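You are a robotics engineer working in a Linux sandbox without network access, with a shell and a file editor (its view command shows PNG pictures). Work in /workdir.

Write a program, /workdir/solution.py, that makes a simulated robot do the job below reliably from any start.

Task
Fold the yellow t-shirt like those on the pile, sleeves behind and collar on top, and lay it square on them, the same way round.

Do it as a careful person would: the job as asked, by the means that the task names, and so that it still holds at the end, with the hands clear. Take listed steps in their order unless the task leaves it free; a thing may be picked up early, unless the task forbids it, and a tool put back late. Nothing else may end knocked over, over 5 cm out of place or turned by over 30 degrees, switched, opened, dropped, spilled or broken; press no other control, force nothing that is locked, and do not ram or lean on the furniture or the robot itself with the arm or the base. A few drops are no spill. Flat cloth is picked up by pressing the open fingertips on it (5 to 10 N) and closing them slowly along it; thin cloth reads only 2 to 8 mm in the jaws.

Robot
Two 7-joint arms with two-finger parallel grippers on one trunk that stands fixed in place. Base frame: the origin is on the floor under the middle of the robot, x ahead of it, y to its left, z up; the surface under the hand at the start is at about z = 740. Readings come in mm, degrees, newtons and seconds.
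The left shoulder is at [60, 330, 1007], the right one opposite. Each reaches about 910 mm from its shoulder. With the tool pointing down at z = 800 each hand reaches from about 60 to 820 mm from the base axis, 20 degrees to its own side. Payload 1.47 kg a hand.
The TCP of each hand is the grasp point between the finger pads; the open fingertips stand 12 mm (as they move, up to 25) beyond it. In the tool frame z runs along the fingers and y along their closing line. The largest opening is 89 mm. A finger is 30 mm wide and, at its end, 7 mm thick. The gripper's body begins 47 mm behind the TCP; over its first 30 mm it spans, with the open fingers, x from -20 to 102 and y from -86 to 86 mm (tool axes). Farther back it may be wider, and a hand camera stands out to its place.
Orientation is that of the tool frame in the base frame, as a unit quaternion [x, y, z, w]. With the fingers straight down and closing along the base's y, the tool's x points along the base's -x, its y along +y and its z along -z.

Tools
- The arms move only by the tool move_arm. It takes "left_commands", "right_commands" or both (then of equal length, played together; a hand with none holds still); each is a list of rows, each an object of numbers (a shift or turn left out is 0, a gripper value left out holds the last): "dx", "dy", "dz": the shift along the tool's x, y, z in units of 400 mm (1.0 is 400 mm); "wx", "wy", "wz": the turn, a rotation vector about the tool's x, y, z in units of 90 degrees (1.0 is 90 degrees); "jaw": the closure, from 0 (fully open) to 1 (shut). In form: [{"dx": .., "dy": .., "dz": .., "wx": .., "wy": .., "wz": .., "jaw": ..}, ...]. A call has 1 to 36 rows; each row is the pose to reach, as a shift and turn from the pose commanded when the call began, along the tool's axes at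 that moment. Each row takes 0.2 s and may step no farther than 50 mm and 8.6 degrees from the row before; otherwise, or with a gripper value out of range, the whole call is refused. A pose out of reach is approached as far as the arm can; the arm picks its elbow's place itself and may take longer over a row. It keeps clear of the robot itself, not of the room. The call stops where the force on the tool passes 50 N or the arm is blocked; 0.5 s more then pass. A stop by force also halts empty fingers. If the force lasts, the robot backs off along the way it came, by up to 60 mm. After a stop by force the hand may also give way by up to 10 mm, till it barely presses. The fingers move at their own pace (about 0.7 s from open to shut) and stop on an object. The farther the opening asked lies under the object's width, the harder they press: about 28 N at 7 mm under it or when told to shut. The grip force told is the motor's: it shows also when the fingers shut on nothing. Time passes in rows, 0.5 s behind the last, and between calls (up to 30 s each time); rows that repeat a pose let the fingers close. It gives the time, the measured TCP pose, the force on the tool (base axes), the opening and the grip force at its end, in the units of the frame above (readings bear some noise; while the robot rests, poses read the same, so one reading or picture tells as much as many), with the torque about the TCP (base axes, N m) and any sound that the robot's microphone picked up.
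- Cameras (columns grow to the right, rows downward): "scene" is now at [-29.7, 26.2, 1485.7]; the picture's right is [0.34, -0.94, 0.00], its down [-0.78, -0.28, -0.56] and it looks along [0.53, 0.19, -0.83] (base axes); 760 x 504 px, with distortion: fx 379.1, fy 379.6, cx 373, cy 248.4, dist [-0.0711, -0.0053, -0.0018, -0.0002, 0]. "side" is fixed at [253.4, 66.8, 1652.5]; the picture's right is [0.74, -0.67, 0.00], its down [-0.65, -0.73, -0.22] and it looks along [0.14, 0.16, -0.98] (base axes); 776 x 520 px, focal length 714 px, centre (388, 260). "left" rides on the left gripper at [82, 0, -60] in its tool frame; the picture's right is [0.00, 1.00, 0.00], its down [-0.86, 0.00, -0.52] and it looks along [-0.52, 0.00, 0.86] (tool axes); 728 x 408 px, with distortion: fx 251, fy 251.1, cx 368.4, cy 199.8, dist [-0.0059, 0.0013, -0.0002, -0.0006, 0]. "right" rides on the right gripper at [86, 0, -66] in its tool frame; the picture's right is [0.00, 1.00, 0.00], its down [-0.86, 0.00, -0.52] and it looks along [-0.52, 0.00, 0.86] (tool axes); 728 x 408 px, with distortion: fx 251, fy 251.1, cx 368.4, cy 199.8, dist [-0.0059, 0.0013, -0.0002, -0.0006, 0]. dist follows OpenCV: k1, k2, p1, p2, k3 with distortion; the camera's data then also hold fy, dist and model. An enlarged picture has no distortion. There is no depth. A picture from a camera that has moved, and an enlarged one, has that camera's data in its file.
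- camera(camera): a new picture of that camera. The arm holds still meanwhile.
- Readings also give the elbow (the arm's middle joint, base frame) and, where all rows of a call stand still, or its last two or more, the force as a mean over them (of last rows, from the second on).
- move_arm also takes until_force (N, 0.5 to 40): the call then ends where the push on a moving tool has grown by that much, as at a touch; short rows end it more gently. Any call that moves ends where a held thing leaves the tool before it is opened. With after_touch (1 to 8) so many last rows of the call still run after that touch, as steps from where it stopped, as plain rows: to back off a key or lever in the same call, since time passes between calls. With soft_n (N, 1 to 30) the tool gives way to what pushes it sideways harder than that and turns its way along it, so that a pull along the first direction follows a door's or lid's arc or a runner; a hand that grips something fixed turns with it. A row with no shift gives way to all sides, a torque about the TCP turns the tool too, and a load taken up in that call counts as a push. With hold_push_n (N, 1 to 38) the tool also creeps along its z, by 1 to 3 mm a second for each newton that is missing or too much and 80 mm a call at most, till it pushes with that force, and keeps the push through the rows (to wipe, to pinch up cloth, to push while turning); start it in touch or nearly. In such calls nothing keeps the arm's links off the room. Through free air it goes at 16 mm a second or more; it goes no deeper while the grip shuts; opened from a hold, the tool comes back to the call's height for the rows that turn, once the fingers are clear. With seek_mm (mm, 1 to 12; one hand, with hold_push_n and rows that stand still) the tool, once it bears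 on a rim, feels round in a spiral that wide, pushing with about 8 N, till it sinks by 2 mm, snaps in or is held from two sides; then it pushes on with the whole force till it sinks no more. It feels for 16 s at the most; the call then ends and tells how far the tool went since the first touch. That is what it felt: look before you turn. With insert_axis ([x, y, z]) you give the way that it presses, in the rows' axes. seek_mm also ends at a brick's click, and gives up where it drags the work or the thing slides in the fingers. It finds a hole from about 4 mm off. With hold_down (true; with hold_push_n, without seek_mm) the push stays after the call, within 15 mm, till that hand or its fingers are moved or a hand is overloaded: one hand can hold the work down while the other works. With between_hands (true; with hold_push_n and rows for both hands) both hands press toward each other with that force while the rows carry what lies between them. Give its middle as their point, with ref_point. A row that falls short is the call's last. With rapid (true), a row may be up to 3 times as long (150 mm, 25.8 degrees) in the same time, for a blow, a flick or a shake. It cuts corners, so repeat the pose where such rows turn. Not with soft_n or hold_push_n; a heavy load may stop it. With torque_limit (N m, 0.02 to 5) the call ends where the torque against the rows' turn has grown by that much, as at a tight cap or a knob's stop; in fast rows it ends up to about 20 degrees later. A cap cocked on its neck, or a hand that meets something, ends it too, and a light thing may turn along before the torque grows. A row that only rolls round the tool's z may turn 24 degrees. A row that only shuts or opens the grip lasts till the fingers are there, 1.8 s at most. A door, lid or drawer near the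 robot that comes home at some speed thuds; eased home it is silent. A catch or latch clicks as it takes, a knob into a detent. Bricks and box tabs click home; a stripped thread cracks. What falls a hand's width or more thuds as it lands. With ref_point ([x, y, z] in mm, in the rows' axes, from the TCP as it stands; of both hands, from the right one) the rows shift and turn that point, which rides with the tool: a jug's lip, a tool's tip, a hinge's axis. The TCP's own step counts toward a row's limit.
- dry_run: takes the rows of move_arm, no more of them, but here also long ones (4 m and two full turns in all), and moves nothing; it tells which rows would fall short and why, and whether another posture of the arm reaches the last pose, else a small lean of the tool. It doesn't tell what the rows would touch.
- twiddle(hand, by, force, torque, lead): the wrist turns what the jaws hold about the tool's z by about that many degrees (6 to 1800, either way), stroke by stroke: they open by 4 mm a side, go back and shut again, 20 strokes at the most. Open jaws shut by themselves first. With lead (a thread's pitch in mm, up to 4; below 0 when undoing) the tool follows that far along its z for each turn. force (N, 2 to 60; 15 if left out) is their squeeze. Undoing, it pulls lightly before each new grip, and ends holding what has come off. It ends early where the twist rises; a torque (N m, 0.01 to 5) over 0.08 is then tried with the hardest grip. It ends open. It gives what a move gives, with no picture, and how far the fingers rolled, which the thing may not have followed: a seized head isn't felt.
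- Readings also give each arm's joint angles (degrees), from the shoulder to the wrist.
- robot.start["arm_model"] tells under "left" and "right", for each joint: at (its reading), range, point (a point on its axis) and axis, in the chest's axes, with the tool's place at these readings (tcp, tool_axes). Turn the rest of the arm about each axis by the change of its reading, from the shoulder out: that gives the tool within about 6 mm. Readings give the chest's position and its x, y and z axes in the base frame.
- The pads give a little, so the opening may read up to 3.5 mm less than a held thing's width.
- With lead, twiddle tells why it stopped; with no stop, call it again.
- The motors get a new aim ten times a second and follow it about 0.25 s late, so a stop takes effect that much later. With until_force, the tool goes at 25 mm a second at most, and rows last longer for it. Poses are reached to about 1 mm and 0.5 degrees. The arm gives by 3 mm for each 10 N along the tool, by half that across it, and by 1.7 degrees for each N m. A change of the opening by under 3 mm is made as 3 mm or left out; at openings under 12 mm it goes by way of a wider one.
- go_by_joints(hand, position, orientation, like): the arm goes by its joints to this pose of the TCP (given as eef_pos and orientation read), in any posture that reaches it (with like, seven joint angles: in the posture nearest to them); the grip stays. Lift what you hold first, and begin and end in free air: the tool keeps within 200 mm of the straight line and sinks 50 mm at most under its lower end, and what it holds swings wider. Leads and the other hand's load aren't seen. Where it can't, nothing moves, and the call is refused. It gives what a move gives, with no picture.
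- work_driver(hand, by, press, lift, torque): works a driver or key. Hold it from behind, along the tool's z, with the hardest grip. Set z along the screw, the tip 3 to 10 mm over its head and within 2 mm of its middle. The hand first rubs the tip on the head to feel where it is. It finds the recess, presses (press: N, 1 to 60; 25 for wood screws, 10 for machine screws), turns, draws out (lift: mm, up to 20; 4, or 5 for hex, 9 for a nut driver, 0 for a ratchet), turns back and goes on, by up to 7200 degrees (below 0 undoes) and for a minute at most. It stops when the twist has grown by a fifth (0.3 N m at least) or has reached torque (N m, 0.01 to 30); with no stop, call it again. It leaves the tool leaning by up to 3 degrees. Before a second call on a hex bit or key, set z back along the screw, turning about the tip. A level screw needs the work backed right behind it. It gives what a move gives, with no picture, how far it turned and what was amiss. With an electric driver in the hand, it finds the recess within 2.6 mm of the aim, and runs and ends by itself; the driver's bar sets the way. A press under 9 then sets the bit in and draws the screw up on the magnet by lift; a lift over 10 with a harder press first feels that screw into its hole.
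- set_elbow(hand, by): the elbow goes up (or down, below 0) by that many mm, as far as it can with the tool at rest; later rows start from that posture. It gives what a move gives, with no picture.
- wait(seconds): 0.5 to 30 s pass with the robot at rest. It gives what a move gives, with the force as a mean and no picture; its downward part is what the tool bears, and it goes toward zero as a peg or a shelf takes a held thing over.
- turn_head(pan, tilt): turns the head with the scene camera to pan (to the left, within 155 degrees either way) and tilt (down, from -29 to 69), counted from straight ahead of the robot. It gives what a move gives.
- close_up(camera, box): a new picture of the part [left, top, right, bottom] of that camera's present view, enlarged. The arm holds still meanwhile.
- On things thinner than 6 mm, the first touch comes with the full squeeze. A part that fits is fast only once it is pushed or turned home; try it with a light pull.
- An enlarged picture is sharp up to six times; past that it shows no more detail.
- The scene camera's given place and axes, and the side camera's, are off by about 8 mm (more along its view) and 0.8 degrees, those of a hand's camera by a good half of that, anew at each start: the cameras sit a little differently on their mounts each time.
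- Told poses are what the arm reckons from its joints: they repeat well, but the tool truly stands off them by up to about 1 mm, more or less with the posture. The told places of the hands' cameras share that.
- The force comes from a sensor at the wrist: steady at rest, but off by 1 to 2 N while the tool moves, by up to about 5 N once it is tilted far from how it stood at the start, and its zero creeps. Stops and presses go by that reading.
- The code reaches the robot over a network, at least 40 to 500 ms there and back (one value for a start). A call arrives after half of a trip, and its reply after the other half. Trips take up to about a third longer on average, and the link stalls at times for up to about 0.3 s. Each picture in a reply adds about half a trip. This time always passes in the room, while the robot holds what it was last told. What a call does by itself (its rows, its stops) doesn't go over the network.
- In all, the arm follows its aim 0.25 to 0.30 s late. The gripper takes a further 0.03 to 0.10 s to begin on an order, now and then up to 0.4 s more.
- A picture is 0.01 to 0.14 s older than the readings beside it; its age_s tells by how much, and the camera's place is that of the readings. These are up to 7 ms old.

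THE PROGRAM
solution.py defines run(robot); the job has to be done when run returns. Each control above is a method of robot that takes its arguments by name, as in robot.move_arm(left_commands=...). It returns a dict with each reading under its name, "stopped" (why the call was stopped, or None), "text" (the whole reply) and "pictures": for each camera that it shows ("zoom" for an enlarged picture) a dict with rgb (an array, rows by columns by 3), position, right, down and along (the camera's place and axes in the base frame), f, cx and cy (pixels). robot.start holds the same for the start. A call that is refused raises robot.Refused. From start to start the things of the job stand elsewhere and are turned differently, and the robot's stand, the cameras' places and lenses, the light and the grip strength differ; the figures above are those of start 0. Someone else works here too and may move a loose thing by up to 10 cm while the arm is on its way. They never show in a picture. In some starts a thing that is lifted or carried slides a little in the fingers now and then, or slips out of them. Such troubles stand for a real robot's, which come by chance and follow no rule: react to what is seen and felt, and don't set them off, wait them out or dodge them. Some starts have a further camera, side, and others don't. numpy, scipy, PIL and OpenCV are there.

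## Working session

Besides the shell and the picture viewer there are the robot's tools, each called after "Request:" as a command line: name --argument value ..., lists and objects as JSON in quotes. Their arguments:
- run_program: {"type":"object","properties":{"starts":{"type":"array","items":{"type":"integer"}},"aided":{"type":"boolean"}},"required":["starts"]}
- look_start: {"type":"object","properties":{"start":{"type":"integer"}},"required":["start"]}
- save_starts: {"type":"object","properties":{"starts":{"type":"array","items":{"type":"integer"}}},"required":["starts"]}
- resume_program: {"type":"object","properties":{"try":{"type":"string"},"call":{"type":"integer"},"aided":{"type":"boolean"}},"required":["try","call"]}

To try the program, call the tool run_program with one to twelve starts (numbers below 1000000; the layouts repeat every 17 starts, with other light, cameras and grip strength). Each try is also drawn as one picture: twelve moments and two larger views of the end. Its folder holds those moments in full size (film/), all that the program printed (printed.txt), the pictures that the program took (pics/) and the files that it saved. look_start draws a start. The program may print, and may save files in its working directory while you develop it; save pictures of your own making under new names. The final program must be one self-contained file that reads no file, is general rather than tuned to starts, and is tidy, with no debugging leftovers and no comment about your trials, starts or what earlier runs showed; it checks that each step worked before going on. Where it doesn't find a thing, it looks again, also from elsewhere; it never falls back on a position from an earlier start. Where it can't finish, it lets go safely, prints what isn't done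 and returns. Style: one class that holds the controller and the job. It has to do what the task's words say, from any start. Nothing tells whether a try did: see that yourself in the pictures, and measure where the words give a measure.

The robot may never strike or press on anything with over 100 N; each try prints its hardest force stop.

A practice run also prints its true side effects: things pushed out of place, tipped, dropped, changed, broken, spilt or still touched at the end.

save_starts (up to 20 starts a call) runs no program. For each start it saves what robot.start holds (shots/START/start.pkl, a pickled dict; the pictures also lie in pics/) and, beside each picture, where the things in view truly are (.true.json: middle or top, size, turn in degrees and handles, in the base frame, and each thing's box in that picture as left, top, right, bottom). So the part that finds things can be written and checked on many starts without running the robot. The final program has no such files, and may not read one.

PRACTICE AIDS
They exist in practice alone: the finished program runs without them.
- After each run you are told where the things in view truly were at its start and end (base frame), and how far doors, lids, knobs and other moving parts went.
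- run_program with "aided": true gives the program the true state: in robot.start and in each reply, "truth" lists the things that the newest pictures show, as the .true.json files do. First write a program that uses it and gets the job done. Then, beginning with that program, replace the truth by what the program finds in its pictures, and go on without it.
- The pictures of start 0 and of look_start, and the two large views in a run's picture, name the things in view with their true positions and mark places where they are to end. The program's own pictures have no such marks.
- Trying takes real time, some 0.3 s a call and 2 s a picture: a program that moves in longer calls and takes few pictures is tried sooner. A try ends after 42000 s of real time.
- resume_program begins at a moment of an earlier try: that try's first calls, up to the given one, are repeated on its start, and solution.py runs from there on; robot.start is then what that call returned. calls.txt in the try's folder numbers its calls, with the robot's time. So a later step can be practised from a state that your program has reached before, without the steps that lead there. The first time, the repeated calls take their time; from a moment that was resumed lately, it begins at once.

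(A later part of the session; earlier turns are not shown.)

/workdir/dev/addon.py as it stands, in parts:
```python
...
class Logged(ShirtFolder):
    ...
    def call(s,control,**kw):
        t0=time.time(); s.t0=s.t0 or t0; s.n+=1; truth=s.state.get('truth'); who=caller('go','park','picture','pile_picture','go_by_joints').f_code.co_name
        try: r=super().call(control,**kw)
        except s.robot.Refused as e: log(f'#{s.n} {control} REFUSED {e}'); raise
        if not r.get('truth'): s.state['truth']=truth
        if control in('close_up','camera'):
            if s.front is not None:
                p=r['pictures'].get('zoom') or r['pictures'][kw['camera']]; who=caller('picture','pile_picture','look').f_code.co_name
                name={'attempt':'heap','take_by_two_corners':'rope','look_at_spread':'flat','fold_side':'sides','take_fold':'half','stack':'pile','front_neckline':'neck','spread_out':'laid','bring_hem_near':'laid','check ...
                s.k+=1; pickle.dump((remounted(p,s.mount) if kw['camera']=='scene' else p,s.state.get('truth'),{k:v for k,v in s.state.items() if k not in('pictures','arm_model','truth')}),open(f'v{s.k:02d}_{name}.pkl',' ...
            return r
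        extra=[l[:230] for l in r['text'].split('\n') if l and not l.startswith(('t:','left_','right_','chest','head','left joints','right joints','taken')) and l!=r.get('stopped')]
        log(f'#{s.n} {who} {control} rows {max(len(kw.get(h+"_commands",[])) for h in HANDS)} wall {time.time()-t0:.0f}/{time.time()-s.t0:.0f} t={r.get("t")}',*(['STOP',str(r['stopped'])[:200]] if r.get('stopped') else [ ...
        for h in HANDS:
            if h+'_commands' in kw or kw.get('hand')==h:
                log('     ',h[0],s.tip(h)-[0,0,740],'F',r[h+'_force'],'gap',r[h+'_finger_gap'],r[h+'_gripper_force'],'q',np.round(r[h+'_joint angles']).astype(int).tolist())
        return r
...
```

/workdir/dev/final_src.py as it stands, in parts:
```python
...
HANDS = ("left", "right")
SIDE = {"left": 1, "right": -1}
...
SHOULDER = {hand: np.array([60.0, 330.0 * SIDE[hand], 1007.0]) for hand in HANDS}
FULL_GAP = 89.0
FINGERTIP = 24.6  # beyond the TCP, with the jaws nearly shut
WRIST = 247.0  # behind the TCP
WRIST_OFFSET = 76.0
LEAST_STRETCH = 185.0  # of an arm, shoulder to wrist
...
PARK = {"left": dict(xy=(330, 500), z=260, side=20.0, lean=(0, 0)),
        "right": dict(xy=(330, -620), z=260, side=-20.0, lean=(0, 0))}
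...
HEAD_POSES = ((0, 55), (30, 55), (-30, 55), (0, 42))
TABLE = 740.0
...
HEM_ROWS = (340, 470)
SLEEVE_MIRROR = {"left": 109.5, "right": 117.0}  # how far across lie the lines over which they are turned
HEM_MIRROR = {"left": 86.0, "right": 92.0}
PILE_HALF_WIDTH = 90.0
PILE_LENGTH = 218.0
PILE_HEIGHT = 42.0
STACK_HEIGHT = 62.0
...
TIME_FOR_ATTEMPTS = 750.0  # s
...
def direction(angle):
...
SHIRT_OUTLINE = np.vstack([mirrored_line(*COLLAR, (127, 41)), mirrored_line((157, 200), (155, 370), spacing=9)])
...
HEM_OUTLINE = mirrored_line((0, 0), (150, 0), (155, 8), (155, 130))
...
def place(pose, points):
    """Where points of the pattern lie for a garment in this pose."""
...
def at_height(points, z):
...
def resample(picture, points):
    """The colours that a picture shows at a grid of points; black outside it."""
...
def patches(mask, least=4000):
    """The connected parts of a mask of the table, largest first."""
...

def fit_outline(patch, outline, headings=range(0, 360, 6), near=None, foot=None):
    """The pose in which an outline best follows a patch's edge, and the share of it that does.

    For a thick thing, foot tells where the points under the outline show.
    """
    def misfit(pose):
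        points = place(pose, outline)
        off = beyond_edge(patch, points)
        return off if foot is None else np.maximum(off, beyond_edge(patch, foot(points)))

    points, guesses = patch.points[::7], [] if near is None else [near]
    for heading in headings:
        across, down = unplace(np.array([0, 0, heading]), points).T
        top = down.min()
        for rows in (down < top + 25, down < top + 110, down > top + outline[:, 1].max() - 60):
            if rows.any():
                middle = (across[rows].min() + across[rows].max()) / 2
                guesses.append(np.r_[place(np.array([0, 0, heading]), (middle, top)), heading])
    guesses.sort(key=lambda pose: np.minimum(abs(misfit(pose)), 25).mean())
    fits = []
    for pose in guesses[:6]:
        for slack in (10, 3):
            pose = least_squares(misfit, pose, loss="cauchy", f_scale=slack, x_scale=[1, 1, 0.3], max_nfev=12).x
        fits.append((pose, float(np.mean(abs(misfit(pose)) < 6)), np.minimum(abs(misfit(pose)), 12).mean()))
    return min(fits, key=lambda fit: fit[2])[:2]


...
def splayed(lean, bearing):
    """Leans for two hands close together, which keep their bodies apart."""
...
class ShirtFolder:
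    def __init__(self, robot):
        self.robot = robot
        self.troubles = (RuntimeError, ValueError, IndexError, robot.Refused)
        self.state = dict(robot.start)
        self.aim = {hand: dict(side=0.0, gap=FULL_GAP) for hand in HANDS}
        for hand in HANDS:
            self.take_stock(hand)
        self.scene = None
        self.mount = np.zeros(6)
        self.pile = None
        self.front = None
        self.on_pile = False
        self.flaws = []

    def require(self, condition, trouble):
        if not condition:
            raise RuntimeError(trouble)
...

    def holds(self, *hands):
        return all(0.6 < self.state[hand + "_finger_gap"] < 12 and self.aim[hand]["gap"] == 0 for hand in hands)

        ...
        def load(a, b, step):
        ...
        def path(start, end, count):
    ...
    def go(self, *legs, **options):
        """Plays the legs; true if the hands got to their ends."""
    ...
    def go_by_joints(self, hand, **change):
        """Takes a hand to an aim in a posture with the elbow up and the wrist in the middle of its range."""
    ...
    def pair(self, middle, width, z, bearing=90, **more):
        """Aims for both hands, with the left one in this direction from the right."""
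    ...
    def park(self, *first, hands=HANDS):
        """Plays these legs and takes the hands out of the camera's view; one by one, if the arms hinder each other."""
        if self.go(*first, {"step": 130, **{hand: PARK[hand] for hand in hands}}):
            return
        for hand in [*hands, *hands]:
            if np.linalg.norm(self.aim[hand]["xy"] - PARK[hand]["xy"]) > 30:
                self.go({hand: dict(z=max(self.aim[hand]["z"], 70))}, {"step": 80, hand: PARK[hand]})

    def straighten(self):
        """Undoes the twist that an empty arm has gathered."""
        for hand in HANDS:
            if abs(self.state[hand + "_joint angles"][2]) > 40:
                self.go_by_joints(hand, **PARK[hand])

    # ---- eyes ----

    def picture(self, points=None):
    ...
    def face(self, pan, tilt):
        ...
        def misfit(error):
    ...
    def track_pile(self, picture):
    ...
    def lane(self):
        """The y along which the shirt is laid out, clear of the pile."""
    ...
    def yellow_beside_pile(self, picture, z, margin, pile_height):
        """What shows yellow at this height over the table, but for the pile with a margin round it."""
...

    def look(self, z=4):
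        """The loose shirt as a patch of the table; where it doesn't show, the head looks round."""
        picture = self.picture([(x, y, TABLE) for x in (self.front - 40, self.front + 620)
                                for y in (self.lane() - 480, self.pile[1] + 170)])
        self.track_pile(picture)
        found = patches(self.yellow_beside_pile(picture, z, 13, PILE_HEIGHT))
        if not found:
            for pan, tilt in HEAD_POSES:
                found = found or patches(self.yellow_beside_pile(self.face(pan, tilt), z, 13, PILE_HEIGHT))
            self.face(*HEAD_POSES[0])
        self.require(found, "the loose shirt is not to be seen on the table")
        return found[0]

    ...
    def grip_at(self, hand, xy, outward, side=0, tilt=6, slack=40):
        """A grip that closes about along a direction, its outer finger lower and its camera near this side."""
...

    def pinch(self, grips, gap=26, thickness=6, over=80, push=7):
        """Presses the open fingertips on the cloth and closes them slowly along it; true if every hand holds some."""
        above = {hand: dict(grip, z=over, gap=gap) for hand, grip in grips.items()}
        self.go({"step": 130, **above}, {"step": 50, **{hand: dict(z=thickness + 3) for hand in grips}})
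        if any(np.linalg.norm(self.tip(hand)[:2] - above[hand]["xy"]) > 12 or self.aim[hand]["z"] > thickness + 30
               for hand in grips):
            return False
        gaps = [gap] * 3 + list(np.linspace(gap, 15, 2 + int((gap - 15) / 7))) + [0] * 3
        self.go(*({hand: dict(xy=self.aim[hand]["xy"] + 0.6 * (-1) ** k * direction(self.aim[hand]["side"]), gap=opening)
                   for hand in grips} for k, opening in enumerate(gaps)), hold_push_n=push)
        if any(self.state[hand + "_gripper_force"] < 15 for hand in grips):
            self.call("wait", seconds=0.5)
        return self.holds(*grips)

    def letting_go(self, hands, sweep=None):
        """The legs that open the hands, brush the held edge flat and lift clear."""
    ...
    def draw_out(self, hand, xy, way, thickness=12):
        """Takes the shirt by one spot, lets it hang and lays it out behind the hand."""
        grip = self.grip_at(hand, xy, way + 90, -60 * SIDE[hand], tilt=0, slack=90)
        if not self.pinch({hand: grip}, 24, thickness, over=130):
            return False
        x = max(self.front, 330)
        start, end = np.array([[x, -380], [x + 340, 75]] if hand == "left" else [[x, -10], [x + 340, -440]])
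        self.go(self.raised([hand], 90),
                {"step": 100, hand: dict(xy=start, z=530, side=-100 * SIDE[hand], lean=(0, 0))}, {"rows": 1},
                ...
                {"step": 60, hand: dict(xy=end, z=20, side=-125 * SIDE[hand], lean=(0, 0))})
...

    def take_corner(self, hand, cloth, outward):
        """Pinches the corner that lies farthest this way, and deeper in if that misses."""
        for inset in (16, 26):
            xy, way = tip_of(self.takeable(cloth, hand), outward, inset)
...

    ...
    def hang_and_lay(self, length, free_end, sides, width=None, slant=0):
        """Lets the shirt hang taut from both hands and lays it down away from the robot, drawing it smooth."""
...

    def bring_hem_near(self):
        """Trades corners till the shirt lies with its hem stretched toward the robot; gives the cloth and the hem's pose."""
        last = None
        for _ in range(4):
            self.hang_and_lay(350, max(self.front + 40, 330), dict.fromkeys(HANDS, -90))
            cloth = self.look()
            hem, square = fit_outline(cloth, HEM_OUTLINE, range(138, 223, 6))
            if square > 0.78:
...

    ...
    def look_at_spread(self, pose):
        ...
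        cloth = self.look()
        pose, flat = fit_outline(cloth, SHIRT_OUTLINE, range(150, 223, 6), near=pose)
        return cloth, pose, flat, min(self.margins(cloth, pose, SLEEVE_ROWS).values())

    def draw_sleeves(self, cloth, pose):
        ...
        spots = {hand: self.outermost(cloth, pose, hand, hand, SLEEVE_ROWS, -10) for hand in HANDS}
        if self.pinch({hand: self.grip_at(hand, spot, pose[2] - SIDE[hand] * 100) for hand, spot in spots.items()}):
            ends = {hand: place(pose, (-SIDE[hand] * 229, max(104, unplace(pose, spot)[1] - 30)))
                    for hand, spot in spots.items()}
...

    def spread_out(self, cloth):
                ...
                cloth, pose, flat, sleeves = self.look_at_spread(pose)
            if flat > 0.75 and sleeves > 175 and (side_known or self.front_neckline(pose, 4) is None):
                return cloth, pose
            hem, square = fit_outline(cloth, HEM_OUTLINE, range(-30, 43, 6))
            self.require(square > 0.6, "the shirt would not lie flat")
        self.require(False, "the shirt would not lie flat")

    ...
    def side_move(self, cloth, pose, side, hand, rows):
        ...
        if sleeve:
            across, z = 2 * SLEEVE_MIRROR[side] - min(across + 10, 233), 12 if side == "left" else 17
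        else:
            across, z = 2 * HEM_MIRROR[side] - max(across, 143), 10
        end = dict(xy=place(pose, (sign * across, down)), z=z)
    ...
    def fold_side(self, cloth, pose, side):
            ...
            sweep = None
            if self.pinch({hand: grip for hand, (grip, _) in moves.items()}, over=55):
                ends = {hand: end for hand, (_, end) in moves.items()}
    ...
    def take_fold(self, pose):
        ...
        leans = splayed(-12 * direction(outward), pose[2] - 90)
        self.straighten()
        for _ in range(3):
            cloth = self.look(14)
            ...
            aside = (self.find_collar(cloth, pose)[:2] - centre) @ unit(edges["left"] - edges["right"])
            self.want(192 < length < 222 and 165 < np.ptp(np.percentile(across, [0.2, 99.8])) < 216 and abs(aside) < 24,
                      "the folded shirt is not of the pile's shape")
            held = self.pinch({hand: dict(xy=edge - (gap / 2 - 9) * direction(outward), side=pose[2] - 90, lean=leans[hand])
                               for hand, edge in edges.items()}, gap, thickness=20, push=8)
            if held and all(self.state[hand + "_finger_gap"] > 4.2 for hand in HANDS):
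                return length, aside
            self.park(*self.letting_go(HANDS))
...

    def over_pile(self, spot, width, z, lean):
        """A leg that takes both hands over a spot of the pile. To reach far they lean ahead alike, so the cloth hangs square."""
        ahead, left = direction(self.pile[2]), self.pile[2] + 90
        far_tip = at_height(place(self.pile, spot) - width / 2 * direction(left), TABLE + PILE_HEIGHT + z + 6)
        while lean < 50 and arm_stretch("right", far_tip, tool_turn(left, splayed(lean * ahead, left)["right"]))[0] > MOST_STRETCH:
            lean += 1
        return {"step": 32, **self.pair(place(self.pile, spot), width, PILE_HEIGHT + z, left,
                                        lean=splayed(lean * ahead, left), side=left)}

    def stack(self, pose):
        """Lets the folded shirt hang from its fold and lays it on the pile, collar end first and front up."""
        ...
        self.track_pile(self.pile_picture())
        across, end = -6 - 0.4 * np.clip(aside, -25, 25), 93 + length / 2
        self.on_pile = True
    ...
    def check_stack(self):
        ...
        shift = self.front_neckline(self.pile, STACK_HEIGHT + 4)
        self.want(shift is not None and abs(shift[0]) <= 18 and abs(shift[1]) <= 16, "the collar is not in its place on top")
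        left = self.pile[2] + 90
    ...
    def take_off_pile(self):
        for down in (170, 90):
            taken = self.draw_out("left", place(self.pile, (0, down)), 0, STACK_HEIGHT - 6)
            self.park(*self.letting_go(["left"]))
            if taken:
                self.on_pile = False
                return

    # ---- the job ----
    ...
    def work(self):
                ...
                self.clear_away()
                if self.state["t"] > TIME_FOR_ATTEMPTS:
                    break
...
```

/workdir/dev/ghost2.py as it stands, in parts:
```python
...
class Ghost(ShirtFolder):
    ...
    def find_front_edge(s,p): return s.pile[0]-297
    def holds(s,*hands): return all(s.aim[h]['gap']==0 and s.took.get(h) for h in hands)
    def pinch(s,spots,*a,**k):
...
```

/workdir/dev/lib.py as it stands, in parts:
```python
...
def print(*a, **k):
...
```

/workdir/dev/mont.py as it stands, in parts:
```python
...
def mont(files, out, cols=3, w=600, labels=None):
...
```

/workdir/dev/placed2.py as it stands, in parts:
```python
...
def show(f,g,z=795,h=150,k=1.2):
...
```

```bash
cd /workdir; python3 - <<'EOF'
p='dev/final_src.py'; s=open(p).read()
def rep(a,b,n=1):
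    global s
    assert s.count(a)==n,(s.count(a),a)
    s=s.replace(a,b)
rep('''SLEEVE_MIRROR = {"left": 109.5, "right": 117.0}  # how far across lie the lines over which they are turned
HEM_MIRROR = {"left": 86.0, "right": 92.0}
''','''SLEEVE_MIRROR = 113.0  # how far across lie the lines over which sleeves and hem corners are turned
HEM_MIRROR = 87.0
''')
rep('2 * SLEEVE_MIRROR[side]','2 * SLEEVE_MIRROR'); rep('2 * HEM_MIRROR[side]','2 * HEM_MIRROR')
rep('''FULL_GAP = 89.0
''','''FULL_GAP = 89.0
LIGHT_GRIP = 0.6  # the least gap of jaws that hold cloth
FIRM_GRIP = 1.8  # the least gap of jaws that can bear the whole shirt
''')
rep('''all(0.6 < self.state[hand + "_finger_gap"] < 12 and self.aim[hand]["gap"] == 0 for hand in hands)''',
    '''all(least < self.state[hand + "_finger_gap"] < 12 and self.aim[hand]["gap"] == 0 for hand in hands)''')
rep('def holds(self, *hands):','def holds(self, *hands, least=LIGHT_GRIP):')
rep('def pinch(self, grips, gap=26, thickness=6, over=80, push=7):','def pinch(self, grips, gap=26, thickness=6, over=80, push=7, least=FIRM_GRIP):')
rep('true if every hand holds some."""','true if every hand holds enough."""')
rep('        return self.holds(*grips)\n','        return self.holds(*grips, least=least)\n')
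# outline share
rep('''def fit_outline(patch, outline, headings=range(0, 360, 6), near=None, foot=None):
    """The pose in which an outline best follows a patch's edge, and the share of it that does.

    For a thick thing, foot tells where the points under the outline show.
''','''def fit_outline(patch, outline, headings=range(0, 360, 6), near=None, foot=None, spare=6):
    """The pose in which an outline best follows a patch's edge, and the share of it that does.

    The patch may be larger by spare. For a thick thing, foot tells where the points under the outline show.
''')
rep('''        fits.append((pose, float(np.mean(abs(misfit(pose)) < 6)), np.minimum(abs(misfit(pose)), 12).mean()))
''','''        off = misfit(pose)
        fits.append((pose, float(np.mean((off > -spare) & (off < 6))), np.minimum(abs(off), 12).mean()))
''')
rep('fit_outline(cloth, SHIRT_OUTLINE, range(150, 223, 6), near=pose)','fit_outline(cloth, SHIRT_OUTLINE, range(150, 223, 6), near=pose, spare=13)')
rep('if flat > 0.75 and sleeves > 175','if flat > 0.8 and sleeves > 175')
rep('self.require(square > 0.6, "the shirt would not lie flat")','self.require(square > 0.6 and flat > 0.45, "the shirt would not lie flat")')
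# park
rep('''        """Plays these legs and takes the hands out of the camera's view; one by one, if the arms hinder each other."""
        if self.go(*first, {"step": 130, **{hand: PARK[hand] for hand in hands}}):
            return
        for hand in [*hands, *hands]:
            if np.linalg.norm(self.aim[hand]["xy"] - PARK[hand]["xy"]) > 30:
                self.go({hand: dict(z=max(self.aim[hand]["z"], 70))}, {"step": 80, hand: PARK[hand]})

    def straighten(self):
        """Undoes the twist that an empty arm has gathered."""
        for hand in HANDS:
            if abs(self.state[hand + "_joint angles"][2]) > 40:
                self.go_by_joints(hand, **PARK[hand])
''','''        """Plays these legs and takes the hands out of the camera's view; one by one, if the arms hinder each other.

        An arm that has gathered a twist is straightened there.
        """
        if not self.go(*first, {"step": 130, **{hand: PARK[hand] for hand in hands}}):
            for hand in [*hands, *hands]:
                if not self.parked(hand):
                    self.go({hand: dict(z=max(self.aim[hand]["z"], 70))}, {"step": 80, hand: PARK[hand]})
        for hand in hands:
            if self.parked(hand) and not -40 < self.state[hand + "_joint angles"][2] < 18:
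                self.go_by_joints(hand, **PARK[hand])

    def parked(self, hand):
        return np.linalg.norm(self.aim[hand]["xy"] - PARK[hand]["xy"]) < 30
''')
rep('''            if np.linalg.norm(self.aim[hand]["xy"] - PARK[hand]["xy"]) > 30:
                with suppress''','''            if not self.parked(hand):
                with suppress''')
rep('        self.straighten()\n','',2)
# look
rep('''    def look(self, z=4):
        """The loose shirt as a patch of the table; where it doesn't show, the head looks round."""
        picture = self.picture([(x, y, TABLE) for x in (self.front - 40, self.front + 620)
                                for y in (self.lane() - 480, self.pile[1] + 170)])
        self.track_pile(picture)
        found = patches(self.yellow_beside_pile(picture, z, 13, PILE_HEIGHT))
        if not found:
            for pan, tilt in HEAD_POSES:
                found = found or patches(self.yellow_beside_pile(self.face(pan, tilt), z, 13, PILE_HEIGHT))
            self.face(*HEAD_POSES[0])
''','''    def loose_cloth(self, z=4, least=4000):
        picture = self.picture([(x, y, TABLE) for x in (self.front - 40, self.front + 620)
                                for y in (self.lane() - 480, self.pile[1] + 170)])
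        self.track_pile(picture)
        return patches(self.yellow_beside_pile(picture, z, 13, PILE_HEIGHT), least)

    def look(self, z=4):
        """The loose shirt as a patch of the table; where it doesn't show, the head looks round."""
        found = self.loose_cloth(z)
        if not found:
            for pan, tilt in HEAD_POSES:
                found = found or patches(self.yellow_beside_pile(self.face(pan, tilt), z, 13, PILE_HEIGHT))
            self.face(*HEAD_POSES[0])
        self.vain_searches = 0 if found else self.vain_searches + 1
''')
rep('''        self.on_pile = False
        self.flaws = []

    def require''','''        self.on_pile = False
        self.vain_searches = 0
        self.flaws = []

    def require''')
rep('if self.state["t"] > TIME_FOR_ATTEMPTS:','if self.state["t"] > TIME_FOR_ATTEMPTS or self.vain_searches > 2:')
# draw_out
rep('''        """Takes the shirt by one spot, lets it hang and lays it out behind the hand."""
        grip = self.grip_at(hand, xy, way + 90, -60 * SIDE[hand], tilt=0, slack=90)
        if not self.pinch({hand: grip}, 24, thickness, over=130):
            return False
        x = max(self.front, 330)
        start, end = np.array([[x, -380], [x + 340, 75]] if hand == "left" else [[x, -10], [x + 340, -440]])
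''','''        """Takes the shirt by one spot, lets it hang well over the table and lays it out behind the hand."""
        grip = self.grip_at(hand, xy, way + 90, -60 * SIDE[hand], tilt=0, slack=90)
        for gap in (24, 36, 44):
            if self.pinch({hand: grip}, gap, thickness, over=130):
                break
            self.go(*self.letting_go([hand]))
        else:
            return False
        near = max(self.front + 100, 330)
        far = min(near + 340, 780)
        start, end = np.array([[near, -360], [far, 70]] if hand == "left" else [[near, -10], [far, -440]])
''')
rep('for inset in (16, 26):','for inset in (16, 24, 32):')
rep('''        for _ in range(4):
            self.hang_and_lay(350''','''        for _ in range(7):
            self.hang_and_lay(350''')
rep('fit_outline(cloth, HEM_OUTLINE, range(138, 223, 6))','fit_outline(cloth, HEM_OUTLINE, range(72, 223, 6))')
rep('"""Trades corners till the shirt lies with its hem stretched toward the robot; gives the cloth and the hem\'s pose."""',
    '"""Trades corners till the shirt lies with its hem stretched out free; gives the cloth and the hem\'s pose."""')
rep('bring_hem_near','free_hem',2)
rep('''        if self.pinch({hand: self.grip_at(hand, spot, pose[2] - SIDE[hand] * 100) for hand, spot in spots.items()}):
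''','''        grips = {hand: self.grip_at(hand, spot, pose[2] - SIDE[hand] * 100) for hand, spot in spots.items()}
        if self.pinch(grips, least=LIGHT_GRIP):
''')
rep('in moves.items()}, over=55):','in moves.items()}, over=55, least=LIGHT_GRIP):')
rep('''            held = self.pinch({hand: dict(xy=edge - (gap / 2 - 9) * direction(outward), side=pose[2] - 90, lean=leans[hand])
                               for hand, edge in edges.items()}, gap, thickness=20, push=8)
            if held and all(self.state[hand + "_finger_gap"] > 4.2 for hand in HANDS):
''','''            if self.pinch({hand: dict(xy=edge - (gap / 2 - 9) * direction(outward), side=pose[2] - 90, lean=leans[hand])
                           for hand, edge in edges.items()}, gap, thickness=20, push=8, least=4.2):
''')
rep('< 216 and abs(aside) < 24,','< 219 and abs(aside) < 28,')
a=s.index('    def over_pile(self'); b=s.index('    def stack(self')
s=s[:a]+'''    def over_pile(self, spot, width, z, lean):
        """A leg that takes both hands over a spot of the pile, with their fingers leaning toward its collar."""
        left = self.pile[2] + 90
        return {"step": 32, **self.pair(place(self.pile, spot), width, PILE_HEIGHT + z, left,
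                                        lean=splayed(lean * direction(self.pile[2]), left), side=left)}

'''+s[b:]
rep('across, end = -6 - 0.4','across, end = -8 - 0.4')
rep('abs(shift[0]) <= 18 and abs(shift[1]) <= 16','abs(shift[0]) <= 22 and abs(shift[1]) <= 18')
rep('''        for down in (170, 90):
            taken = self.draw_out("left", place(self.pile, (0, down)), 0, STACK_HEIGHT - 6)
            self.park(*self.letting_go(["left"]))
            if taken:
                self.on_pile = False
                return
''','''        """Brings a badly laid shirt back onto the table."""
        for down in (170, 90):
            if self.loose_cloth(least=15000):
                self.on_pile = False
                return
            self.draw_out("left", place(self.pile, (0, down)), 0, STACK_HEIGHT - 6)
            self.park(*self.letting_go(["left"]))
''')
open(p,'w').write(s)
EOF
sed -i "s/'bring_hem_near':'laid'/'free_hem':'laid','take_off_pile':'off'/; s/caller('picture','pile_picture','look')/caller('picture','pile_picture','look','loose_cloth')/" dev/addon.py
sed -i "s/bring_hem_near/free_hem/; s/def holds(s,\*hands):/def loose_cloth(s,z=4,least=0): s.lc=getattr(s,'lc',0)+1; return s.lc%2==0\n    def holds(s,*hands,least=0):/" dev/ghost2.py
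cat dev/final_src.py dev/addon.py > solution.py; python3 dev/ghost2.py 0 1 4 7 10 2>&1 | grep -v "^    \[" | cut -c1-220
```

```text
===== 0
At 142 s the work broke off: the collar is not in its place on top.
The shirt lies folded on the pile.
t 280.2
===== 1
At 142 s the work broke off: the collar is not in its place on top.
The shirt lies folded on the pile.
t 280.4
===== 4
At 142 s the work broke off: the collar is not in its place on top.
The shirt lies folded on the pile.
t 280.2
===== 7
At 141 s the work broke off: the collar is not in its place on top.
The shirt lies folded on the pile.
t 278.4
===== 10
At 143 s the work broke off: the collar is not in its place on top.
The shirt lies folded on the pile.
t 281.8
```

Request:
run_program --starts '[102,103,105,106,108,110,111,112,113,115,116,118]'

```text
start 102: the program ran to its end; ended at 182 s after 77 calls; force stops 0; side effects: none; picture: runs/021_start102/film.png
truly, at the start (base frame, mm): yellow t-shirt middle [432.0, 152.0, 770.0], its own corners (two of the hem, then the upper outer ends) [[400.0, 146.0, 751.0], [424.0, 136.0, 741.0], [473.0, 57.0, 741.0], [430.0, 255.0, 742.0]], the middle of its top edge [481.0, 160.0, 742.0], 22% lying open; folded yellow t-shirt middle [392.0, 465.0, 771.0], turned -89.0 degrees; folded yellow t-shirt middle [402.0, 469.0, 750.0], turned -91.0 degrees
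truly, at the end (base frame, mm): yellow t-shirt middle [382.0, 454.0, 795.0], its own corners (two of the hem, then the upper outer ends) [[500.0, 521.0, 797.0], [473.0, 404.0, 789.0], [397.0, 491.0, 790.0], [415.0, 423.0, 802.0]], the middle of its top edge [494.0, 454.0, 790.0], 29% lying open; folded yellow t-shirt middle [392.0, 465.0, 771.0], turned -89.0 degrees; folded yellow t-shirt middle [402.0, 469.0, 750.0], turned -91.0 degrees
The shirt lies folded on the pile.

start 103: the program ran to its end; ended at 149 s after 71 calls; force stops 0; side effects: none; picture: runs/021_start103/film.png
truly, at the start (base frame, mm): yellow t-shirt middle [574.0, -35.0, 770.0], its own corners (two of the hem, then the upper outer ends) [[542.0, -43.0, 751.0], [566.0, -52.0, 741.0], [617.0, -130.0, 741.0], [569.0, 67.0, 742.0]], the middle of its top edge [623.0, -26.0, 742.0], 22% lying open; folded yellow t-shirt middle [542.0, 216.0, 771.0], turned -89.0 degrees; folded yellow t-shirt middle [552.0, 220.0, 750.0], turned -91.0 degrees
truly, at the end (base frame, mm): yellow t-shirt middle [527.0, 207.0, 796.0], its own corners (two of the hem, then the upper outer ends) [[629.0, 294.0, 793.0], [628.0, 148.0, 790.0], [476.0, 152.0, 798.0], [581.0, 193.0, 795.0]], the middle of its top edge [643.0, 210.0, 784.0], 29% lying open; folded yellow t-shirt middle [542.0, 216.0, 771.0], turned -89.0 degrees; folded yellow t-shirt middle [552.0, 220.0, 750.0], turned -91.0 degrees
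The shirt lies folded on the pile.

start 105: the program ran to its end; ended at 163 s after 72 calls; force stops 0; side effects: none; picture: runs/021_start105/film.png
truly, at the start (base frame, mm): yellow t-shirt middle [523.0, -96.0, 770.0], its own corners (two of the hem, then the upper outer ends) [[493.0, -111.0, 751.0], [519.0, -114.0, 741.0], [587.0, -178.0, 741.0], [493.0, 2.0, 742.0]], the middle of its top edge [567.0, -76.0, 742.0], 22% lying open; folded yellow t-shirt middle [442.0, 215.0, 771.0], turned -89.0 degrees; folded yellow t-shirt middle [452.0, 220.0, 750.0], turned -91.0 degrees
truly, at the end (base frame, mm): yellow t-shirt middle [429.0, 212.0, 795.0], its own corners (two of the hem, then the upper outer ends) [[524.0, 261.0, 793.0], [534.0, 160.0, 788.0], [437.0, 233.0, 788.0], [375.0, 260.0, 795.0]], the middle of its top edge [546.0, 208.0, 783.0], 28% lying open; folded yellow t-shirt middle [442.0, 216.0, 771.0], turned -89.0 degrees; folded yellow t-shirt middle [452.0, 220.0, 750.0], turned -91.0 degrees
The shirt lies folded on the pile.

start 106: the program ran to its end; ended at 161 s after 73 calls; force stops 0; side effects: none; picture: runs/021_start106/film.png
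truly, at the start (base frame, mm): yellow t-shirt middle [602.0, -45.0, 770.0], its own corners (two of the hem, then the upper outer ends) [[569.0, -47.0, 751.0], [591.0, -60.0, 741.0], [628.0, -146.0, 741.0], [615.0, 57.0, 742.0]], the middle of its top edge [651.0, -45.0, 742.0], 22% lying open; folded yellow t-shirt middle [492.0, 266.0, 771.0], turned -89.0 degrees; folded yellow t-shirt middle [502.0, 270.0, 750.0], turned -91.0 degrees
truly, at the end (base frame, mm): yellow t-shirt middle [479.0, 263.0, 796.0], its own corners (two of the hem, then the upper outer ends) [[577.0, 337.0, 788.0], [575.0, 227.0, 791.0], [494.0, 287.0, 786.0], [524.0, 229.0, 804.0]], the middle of its top edge [595.0, 258.0, 783.0], 28% lying open; folded yellow t-shirt middle [492.0, 266.0, 771.0], turned -89.0 degrees; folded yellow t-shirt middle [502.0, 270.0, 750.0], turned -91.0 degrees
The shirt lies folded on the pile.

start 108: the program ran to its end; ended at 146 s after 74 calls; force stops 0; side effects: none; picture: runs/021_start108/film.png
truly, at the start (base frame, mm): yellow t-shirt middle [614.0, -16.0, 770.0], its own corners (two of the hem, then the upper outer ends) [[586.0, -34.0, 751.0], [612.0, -34.0, 741.0], [689.0, -87.0, 741.0], [570.0, 78.0, 742.0]], the middle of its top edge [655.0, 11.0, 742.0], 22% lying open; folded yellow t-shirt middle [492.0, 266.0, 771.0], turned -89.0 degrees; folded yellow t-shirt middle [502.0, 270.0, 750.0], turned -91.0 degrees
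truly, at the end (base frame, mm): yellow t-shirt middle [472.0, 259.0, 795.0], its own corners (two of the hem, then the upper outer ends) [[581.0, 308.0, 807.0], [586.0, 218.0, 794.0], [501.0, 269.0, 786.0], [513.0, 240.0, 794.0]], the middle of its top edge [577.0, 280.0, 807.0], 27% lying open; folded yellow t-shirt middle [492.0, 266.0, 771.0], turned -89.0 degrees; folded yellow t-shirt middle [502.0, 270.0, 750.0], turned -91.0 degrees
The shirt lies folded on the pile.

start 110: the program ran to its end; ended at 787 s after 330 calls; force stops 0; side effects: none; picture: runs/021_start110/film.png
truly, at the start (base frame, mm): yellow t-shirt middle [533.0, 65.0, 770.0], its own corners (two of the hem, then the upper outer ends) [[502.0, 56.0, 751.0], [526.0, 48.0, 741.0], [582.0, -27.0, 741.0], [522.0, 167.0, 742.0]], the middle of its top edge [581.0, 76.0, 742.0], 22% lying open; folded yellow t-shirt middle [442.0, 365.0, 771.0], turned -89.0 degrees; folded yellow t-shirt middle [452.0, 369.0, 750.0], turned -91.0 degrees
truly, at the end (base frame, mm): yellow t-shirt middle [430.0, 358.0, 795.0], its own corners (two of the hem, then the upper outer ends) [[530.0, 422.0, 787.0], [531.0, 307.0, 789.0], [450.0, 391.0, 796.0], [474.0, 329.0, 796.0]], the middle of its top edge [539.0, 362.0, 785.0], 28% lying open; folded yellow t-shirt middle [442.0, 365.0, 771.0], turned -89.0 degrees; folded yellow t-shirt middle [452.0, 369.0, 750.0], turned -91.0 degrees
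At 154 s the work broke off: the shirt sticks out over the pile.
At 402 s the work broke off: the shirt sticks out over the pile.
At 454 s the work broke off: the shirt did not come along.
At 603 s the work broke off: the hem would not come to lie straight.
The shirt lies folded on the pile.

start 111: the program ran to its end; ended at 146 s after 72 calls; force stops 0; side effects: none; picture: runs/021_start111/film.png
truly, at the start (base frame, mm): yellow t-shirt middle [515.0, -92.0, 770.0], its own corners (two of the hem, then the upper outer ends) [[486.0, -109.0, 751.0], [512.0, -110.0, 741.0], [584.0, -169.0, 741.0], [478.0, 4.0, 742.0]], the middle of its top edge [558.0, -69.0, 742.0], 22% lying open; folded yellow t-shirt middle [442.0, 215.0, 771.0], turned -89.0 degrees; folded yellow t-shirt middle [452.0, 220.0, 750.0], turned -91.0 degrees
truly, at the end (base frame, mm): yellow t-shirt middle [428.0, 214.0, 795.0], its own corners (two of the hem, then the upper outer ends) [[541.0, 275.0, 788.0], [525.0, 138.0, 790.0], [404.0, 153.0, 795.0], [406.0, 237.0, 795.0]], the middle of its top edge [543.0, 209.0, 785.0], 28% lying open; folded yellow t-shirt middle [442.0, 215.0, 771.0], turned -89.0 degrees; folded yellow t-shirt middle [452.0, 220.0, 750.0], turned -91.0 degrees
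The shirt lies folded on the pile.

start 112: the program ran to its end; ended at 147 s after 73 calls; force stops 0; side effects: none; picture: runs/021_start112/film.png
truly, at the start (base frame, mm): yellow t-shirt middle [599.0, -4.0, 770.0], its own corners (two of the hem, then the upper outer ends) [[571.0, -22.0, 751.0], [597.0, -22.0, 741.0], [673.0, -76.0, 741.0], [556.0, 90.0, 742.0]], the middle of its top edge [640.0, 22.0, 742.0], 22% lying open; folded yellow t-shirt middle [592.0, 266.0, 771.0], turned -89.0 degrees; folded yellow t-shirt middle [602.0, 270.0, 750.0], turned -91.0 degrees
truly, at the end (base frame, mm): yellow t-shirt middle [568.0, 262.0, 796.0], its own corners (two of the hem, then the upper outer ends) [[661.0, 310.0, 790.0], [646.0, 204.0, 788.0], [592.0, 253.0, 795.0], [630.0, 252.0, 802.0]], the middle of its top edge [684.0, 267.0, 783.0], 31% lying open; folded yellow t-shirt middle [592.0, 266.0, 771.0], turned -89.0 degrees; folded yellow t-shirt middle [602.0, 270.0, 750.0], turned -91.0 degrees
The shirt lies folded on the pile.

start 113: the program ran to its end; ended at 163 s after 72 calls; force stops 0; side effects: none; picture: runs/021_start113/film.png
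truly, at the start (base frame, mm): yellow t-shirt middle [589.0, -5.0, 770.0], its own corners (two of the hem, then the upper outer ends) [[556.0, -9.0, 751.0], [579.0, -20.0, 741.0], [623.0, -103.0, 741.0], [594.0, 98.0, 742.0]], the middle of its top edge [638.0, 0.0, 742.0], 22% lying open; folded yellow t-shirt middle [592.0, 265.0, 771.0], turned -89.0 degrees; folded yellow t-shirt middle [602.0, 269.0, 750.0], turned -91.0 degrees
truly, at the end (base frame, mm): yellow t-shirt middle [579.0, 263.0, 795.0], its own corners (two of the hem, then the upper outer ends) [[689.0, 299.0, 803.0], [689.0, 201.0, 791.0], [587.0, 298.0, 794.0], [632.0, 257.0, 796.0]], the middle of its top edge [685.0, 267.0, 800.0], 28% lying open; folded yellow t-shirt middle [592.0, 265.0, 771.0], turned -89.0 degrees; folded yellow t-shirt middle [602.0, 269.0, 750.0], turned -91.0 degrees
The shirt lies folded on the pile.

start 115: the program ran to its end; ended at 142 s after 73 calls; force stops 0; side effects: none; picture: runs/021_start115/film.png
truly, at the start (base frame, mm): yellow t-shirt middle [519.0, -68.0, 770.0], its own corners (two of the hem, then the upper outer ends) [[486.0, -77.0, 751.0], [511.0, -85.0, 741.0], [564.0, -161.0, 741.0], [510.0, 34.0, 742.0]], the middle of its top edge [566.0, -58.0, 742.0], 22% lying open; folded yellow t-shirt middle [392.0, 215.0, 771.0], turned -89.0 degrees; folded yellow t-shirt middle [402.0, 220.0, 750.0], turned -91.0 degrees
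truly, at the end (base frame, mm): yellow t-shirt middle [373.0, 214.0, 796.0], its own corners (two of the hem, then the upper outer ends) [[464.0, 259.0, 798.0], [474.0, 171.0, 785.0], [351.0, 171.0, 791.0], [338.0, 227.0, 801.0]], the middle of its top edge [493.0, 212.0, 783.0], 28% lying open; folded yellow t-shirt middle [392.0, 215.0, 771.0], turned -89.0 degrees; folded yellow t-shirt middle [402.0, 220.0, 750.0], turned -91.0 degrees
The shirt lies folded on the pile.

start 116: the program ran to its end; ended at 144 s after 64 calls; force stops 0; side effects: none; picture: runs/021_start116/film.png
truly, at the start (base frame, mm): yellow t-shirt middle [392.0, -28.0, 770.0], its own corners (two of the hem, then the upper outer ends) [[360.0, -38.0, 751.0], [384.0, -45.0, 741.0], [441.0, -119.0, 741.0], [379.0, 74.0, 742.0]], the middle of its top edge [439.0, -16.0, 742.0], 22% lying open; folded yellow t-shirt middle [392.0, 265.0, 771.0], turned -89.0 degrees; folded yellow t-shirt middle [402.0, 270.0, 750.0], turned -91.0 degrees
truly, at the end (base frame, mm): yellow t-shirt middle [372.0, 264.0, 796.0], its own corners (two of the hem, then the upper outer ends) [[471.0, 310.0, 794.0], [486.0, 232.0, 792.0], [371.0, 294.0, 795.0], [391.0, 242.0, 804.0]], the middle of its top edge [474.0, 268.0, 801.0], 25% lying open; folded yellow t-shirt middle [392.0, 265.0, 771.0], turned -89.0 degrees; folded yellow t-shirt middle [402.0, 270.0, 750.0], turned -91.0 degrees
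The shirt lies folded on the pile.

start 118: the program ran to its end; ended at 156 s after 70 calls; force stops 0; side effects: none; picture: runs/021_start118/film.png
truly, at the start (base frame, mm): yellow t-shirt middle [582.0, -29.0, 770.0], its own corners (two of the hem, then the upper outer ends) [[549.0, -31.0, 751.0], [572.0, -44.0, 741.0], [610.0, -129.0, 741.0], [592.0, 73.0, 742.0]], the middle of its top edge [631.0, -27.0, 742.0], 22% lying open; folded yellow t-shirt middle [592.0, 266.0, 771.0], turned -89.0 degrees; folded yellow t-shirt middle [602.0, 270.0, 750.0], turned -91.0 degrees
truly, at the end (base frame, mm): yellow t-shirt middle [574.0, 263.0, 798.0], its own corners (two of the hem, then the upper outer ends) [[675.0, 289.0, 797.0], [666.0, 204.0, 795.0], [568.0, 294.0, 797.0], [607.0, 249.0, 809.0]], the middle of its top edge [682.0, 259.0, 789.0], 26% lying open; folded yellow t-shirt middle [592.0, 266.0, 771.0], turned -89.0 degrees; folded yellow t-shirt middle [602.0, 270.0, 750.0], turned -91.0 degrees
The shirt lies folded on the pile.
```

```bash
cd /workdir; python3 dev/summ.py 'runs/021_*' | cut -c1-220; python3 dev/parks.py 'runs/021_*' | grep '\*' | cut -c1-200; python3 dev/placed2.py 5 380 'runs/021_*/v*placed.pkl'
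```

```text
102 fl 0.8 205/231 | fl 0.89 228/236 | L 203 [-91 93] aside 10 | oh 0 0 | neck [-8 -1] | oh 0 0
103 fl 0.96 236/195 | fl 0.9 239/211 | NT pinch | L 211 [-103 89] aside 1 | oh 0 0 | neck [-10 4] | oh 0 0
105 fl 0.94 201/222 | fl 0.91 212/238 | L 214 [-109 88] aside 10 | oh 0 0 | neck [-12 1] | oh 200 0
106 fl 0.96 230/197 | fl 0.97 234/212 | L 212 [-104 86] aside 7 | oh 0 0 | neck [-4 -2] | oh 0 0
108 fl 0.8 219/216 | NT hang_and_lay | fl 0.99 228/238 | L 201 [-100 85] aside 6 | oh 0 0 | neck [20 13] | oh 0 0
110 fl 1.0 230/211 | fl 0.99 236/227 | L 205 [-103 83] aside 1 | oh 372 372 | T:the shirt sticks out over the pi
     | fl 0.66 196/162 | fl 0.75 204/185 | NT pinch | fl 0.88 192/190 | fl 0.89 204/198 | L 209 [-98 100] aside -12 | oh 184 184 | T:the shirt sticks out over the pi
     | T:the shirt did not come along
     | T:the hem would not come to lie st
     | fl 0.93 189/200 | fl 0.91 232/230 | L 210 [-108 76] aside 7 | oh 0 0 | neck [4 1] | oh 0 0
111 fl 0.89 181/177 | fl 0.9 190/185 | L 209 [-86 97] aside -2 | oh 0 0 | neck [-4 5] | oh 0 0
112 fl 0.99 209/188 | fl 0.91 216/228 | NT pinch | L 212 [-99 109] aside -4 | NT pinch | oh 0 0 | neck [14 -2] | oh 160 0
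113 fl 0.97 205/206 | fl 0.99 227/239 | L 199 [-100 96] aside -5 | oh 0 0 | neck [ 6 12] | oh 0 0
115 fl 0.85 195/183 | fl 0.88 209/202 | L 207 [-90 93] aside -1 | oh 0 0 | neck [-10 5] | oh 0 0
116 fl 0.99 235/229 | NT pinch | L 203 [-103 81] aside -2 | oh 0 0 | neck [ 0 16] | oh 0 0
118 fl 0.99 195/235 | fl 0.97 201/243 | NT pinch | L 209 [-92 95] aside -5 | oh 0 0 | neck [10 -6] | oh 0 0
102 r -43 -3* 9 11 19 -1* -8 -14 -55 -3*
110 l -26 -14 -14 -16 -8 -12 -16 | -16 -7 -24 -22 NT -20 -20 -23 -13 -14 -15 | -16 -8 | -13 | 19 -22* -36 -35 -34 -39 -42 -22* -24 -24
110 r -31 -9 -10 1 -2 -13 -43 -3* | -4 -4 -6 14 120 -3* -6 NT 0 4 9 3 -5 -38 | -37 -37 | -37 | 124 -3* 119 -3* -5 119 -3* -9 -17 -47 -3*
```

View /workdir/dev/view/m.png

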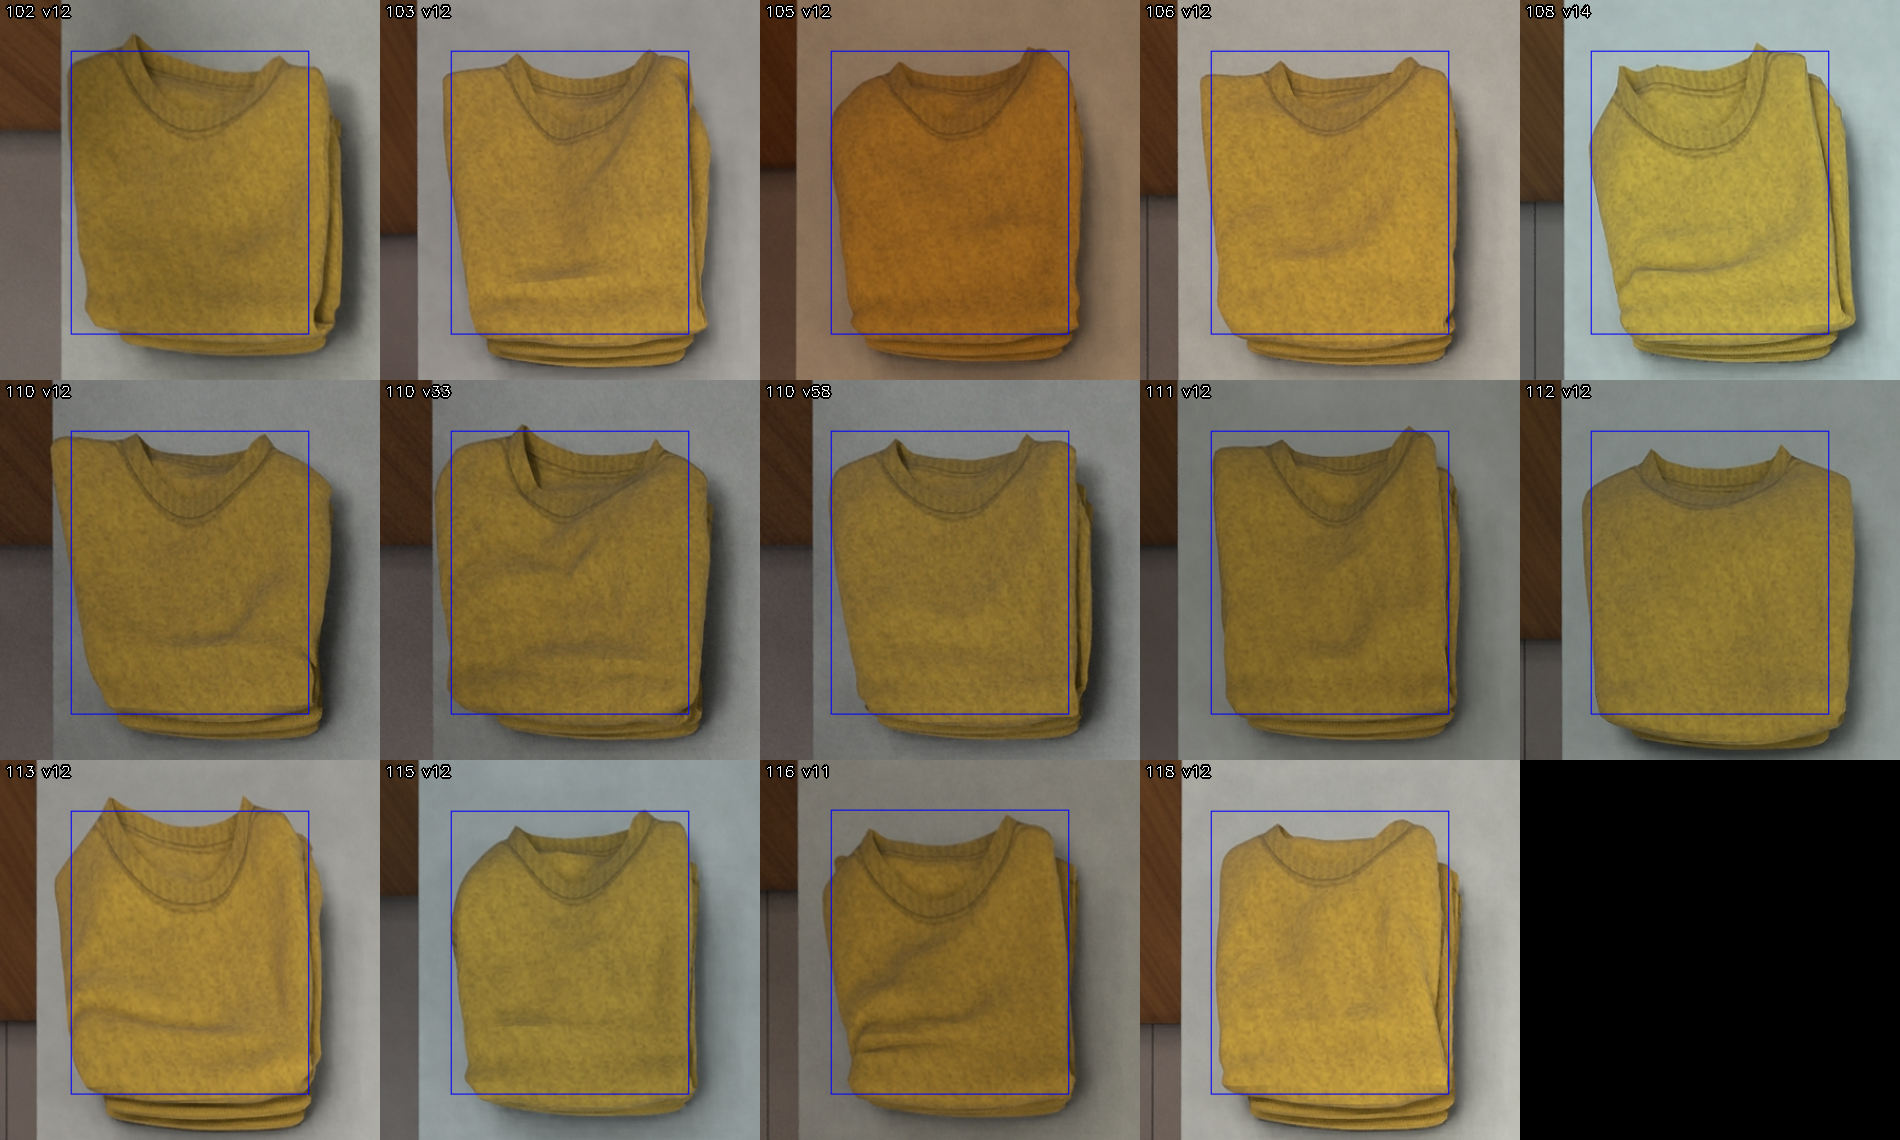

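```bash
cd /workdir; cat dev/final.py; python3 dev/final.py 'runs/019_*' | cut -c1-220; python3 - <<'EOF'
import pickle,glob
f=sorted(glob.glob('runs/019_start72/v*placed.pkl'))[0]
p,t,st=pickle.load(open(f,'rb'))
for x in t: print(x)
EOF
```

```text
import sys,glob,pickle,numpy as np
np.set_printoptions(precision=0,suppress=True,linewidth=200)
for f in [x for p in sys.argv[1:] for x in sorted(glob.glob(p))]:
    p,t,st=pickle.load(open(f,'rb')); sh=[x for x in t if x['name']=='yellow t-shirt'][0]; pl=max([x for x in t if 'folded' in x['name']],key=lambda x:x['centre'][2])
    c=np.array(pl['centre'][:2]); K=np.array(sh['corners'])[:,:2]-c
    print(f.split('/')[1][4:],f.split('/')[2][:3],'x',K[:,0].min(),K[:,0].max(),'y',K[:,1].min(),K[:,1].max(),'corners',K.astype(int).tolist(),'top',sh['top_z'],'neck',np.array(sh['neck'])-[*c,782],'mid',np.array(sh['centre'])-[*c,782])
print(sh); print(pl)
{'name': 'yellow t-shirt', 'centre': [474.0, 256.0, 796.0], 'corners': [[385.0, 344.0, 801.0], [387.0, 166.0, 794.0], [572.0, 169.0, 812.0], [556.0, 360.0, 789.0]], 'top_z': 820.0, 'own_corners': [[575.0, 308.0, 791.0], [579.0, 204.0, 796.0], [486.0, 272.0, 792.0], [497.0, 237.0, 805.0]], 'lies_open': 0.27, 'neck': [587.0, 267.0, 796.0]}
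{'name': 'folded yellow t-shirt', 'centre': [492.0, 266.0, 771.0], 'size': [189.0, 229.0, 21.0], 'yaw': -89.0, 'tilt': 0, 'foot_top_z': [761.0, 782.0]}
{'name': 'folded yellow t-shirt', 'centre': [502.0, 270.0, 750.0], 'size': [189.0, 229.0, 21.0], 'yaw': -91.0, 'tilt': 0, 'foot_top_z': [738.0, 762.0]}Traceback (most recent call last):
  File "/workdir/dev/final.py", line 4, in <module>
    p,t,st=pickle.load(open(f,'rb')); sh=[x for x in t if x['name']=='yellow t-shirt'][0]; pl=max([x for x in t if 'folded' in x['name']],key=lambda x:x['centre'][2])
                       ~~~~^^^^^^^^
IsADirectoryError: [Errno 21] Is a directory: 'runs/019_start68'
```

```bash
cd /workdir; cat > dev/over.py <<'EOF'
import sys,glob,re,os; sys.path.insert(0,'/workdir/dev')
from t_sleeve import *
C={0:(392,465),1:(542,216),8:(442,365),14:(392,265)}
for ks,c in(((2,3,5,9),(442,215)),((4,6,12),(492,266)),((7,13,15),(392,215)),((10,11,16),(592,265))):
    for k in ks: C[k]=c
def show(f,c,z=792,h=150,k=1.25):
    p,t,st=pickle.load(open(f,'rb'))
    grid=np.stack(np.meshgrid(c[0]+h-np.arange(2*h*k)/k,c[1]+h-np.arange(2*h*k)/k,indexing='ij'),-1)
    im=resample(p,at_height(grid,z))[:,:,::-1].copy(); px=lambda P:(int((c[1]+h-P[1])*k),int((c[0]+h-P[0])*k))
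    for m,col in((0,(255,0,0)),(25,(0,0,255)),(-25,(0,0,255))): cv2.rectangle(im,px((c[0]+114.5+m,c[1]+94.5+m)),px((c[0]-114.5-m,c[1]-94.5-m)),col,1)
    return im
ims=[];ls=[]
for pat in sys.argv[3:]:
    for f in sorted(glob.glob(pat),key=lambda f:(int(f.split('start')[1].split('/')[0]),f)):
        n=int(f.split('start')[1].split('/')[0]); ims.append(show(f,np.array(C[n%17],float))); ls.append(f'{n} '+os.path.basename(f)[:3])
mont(ims,'dev/view/m.png',int(sys.argv[1]),int(sys.argv[2]),ls)
EOF
python3 dev/over.py 5 375 'runs/021_*/v*over.pkl'
```

```text
(no output)
```

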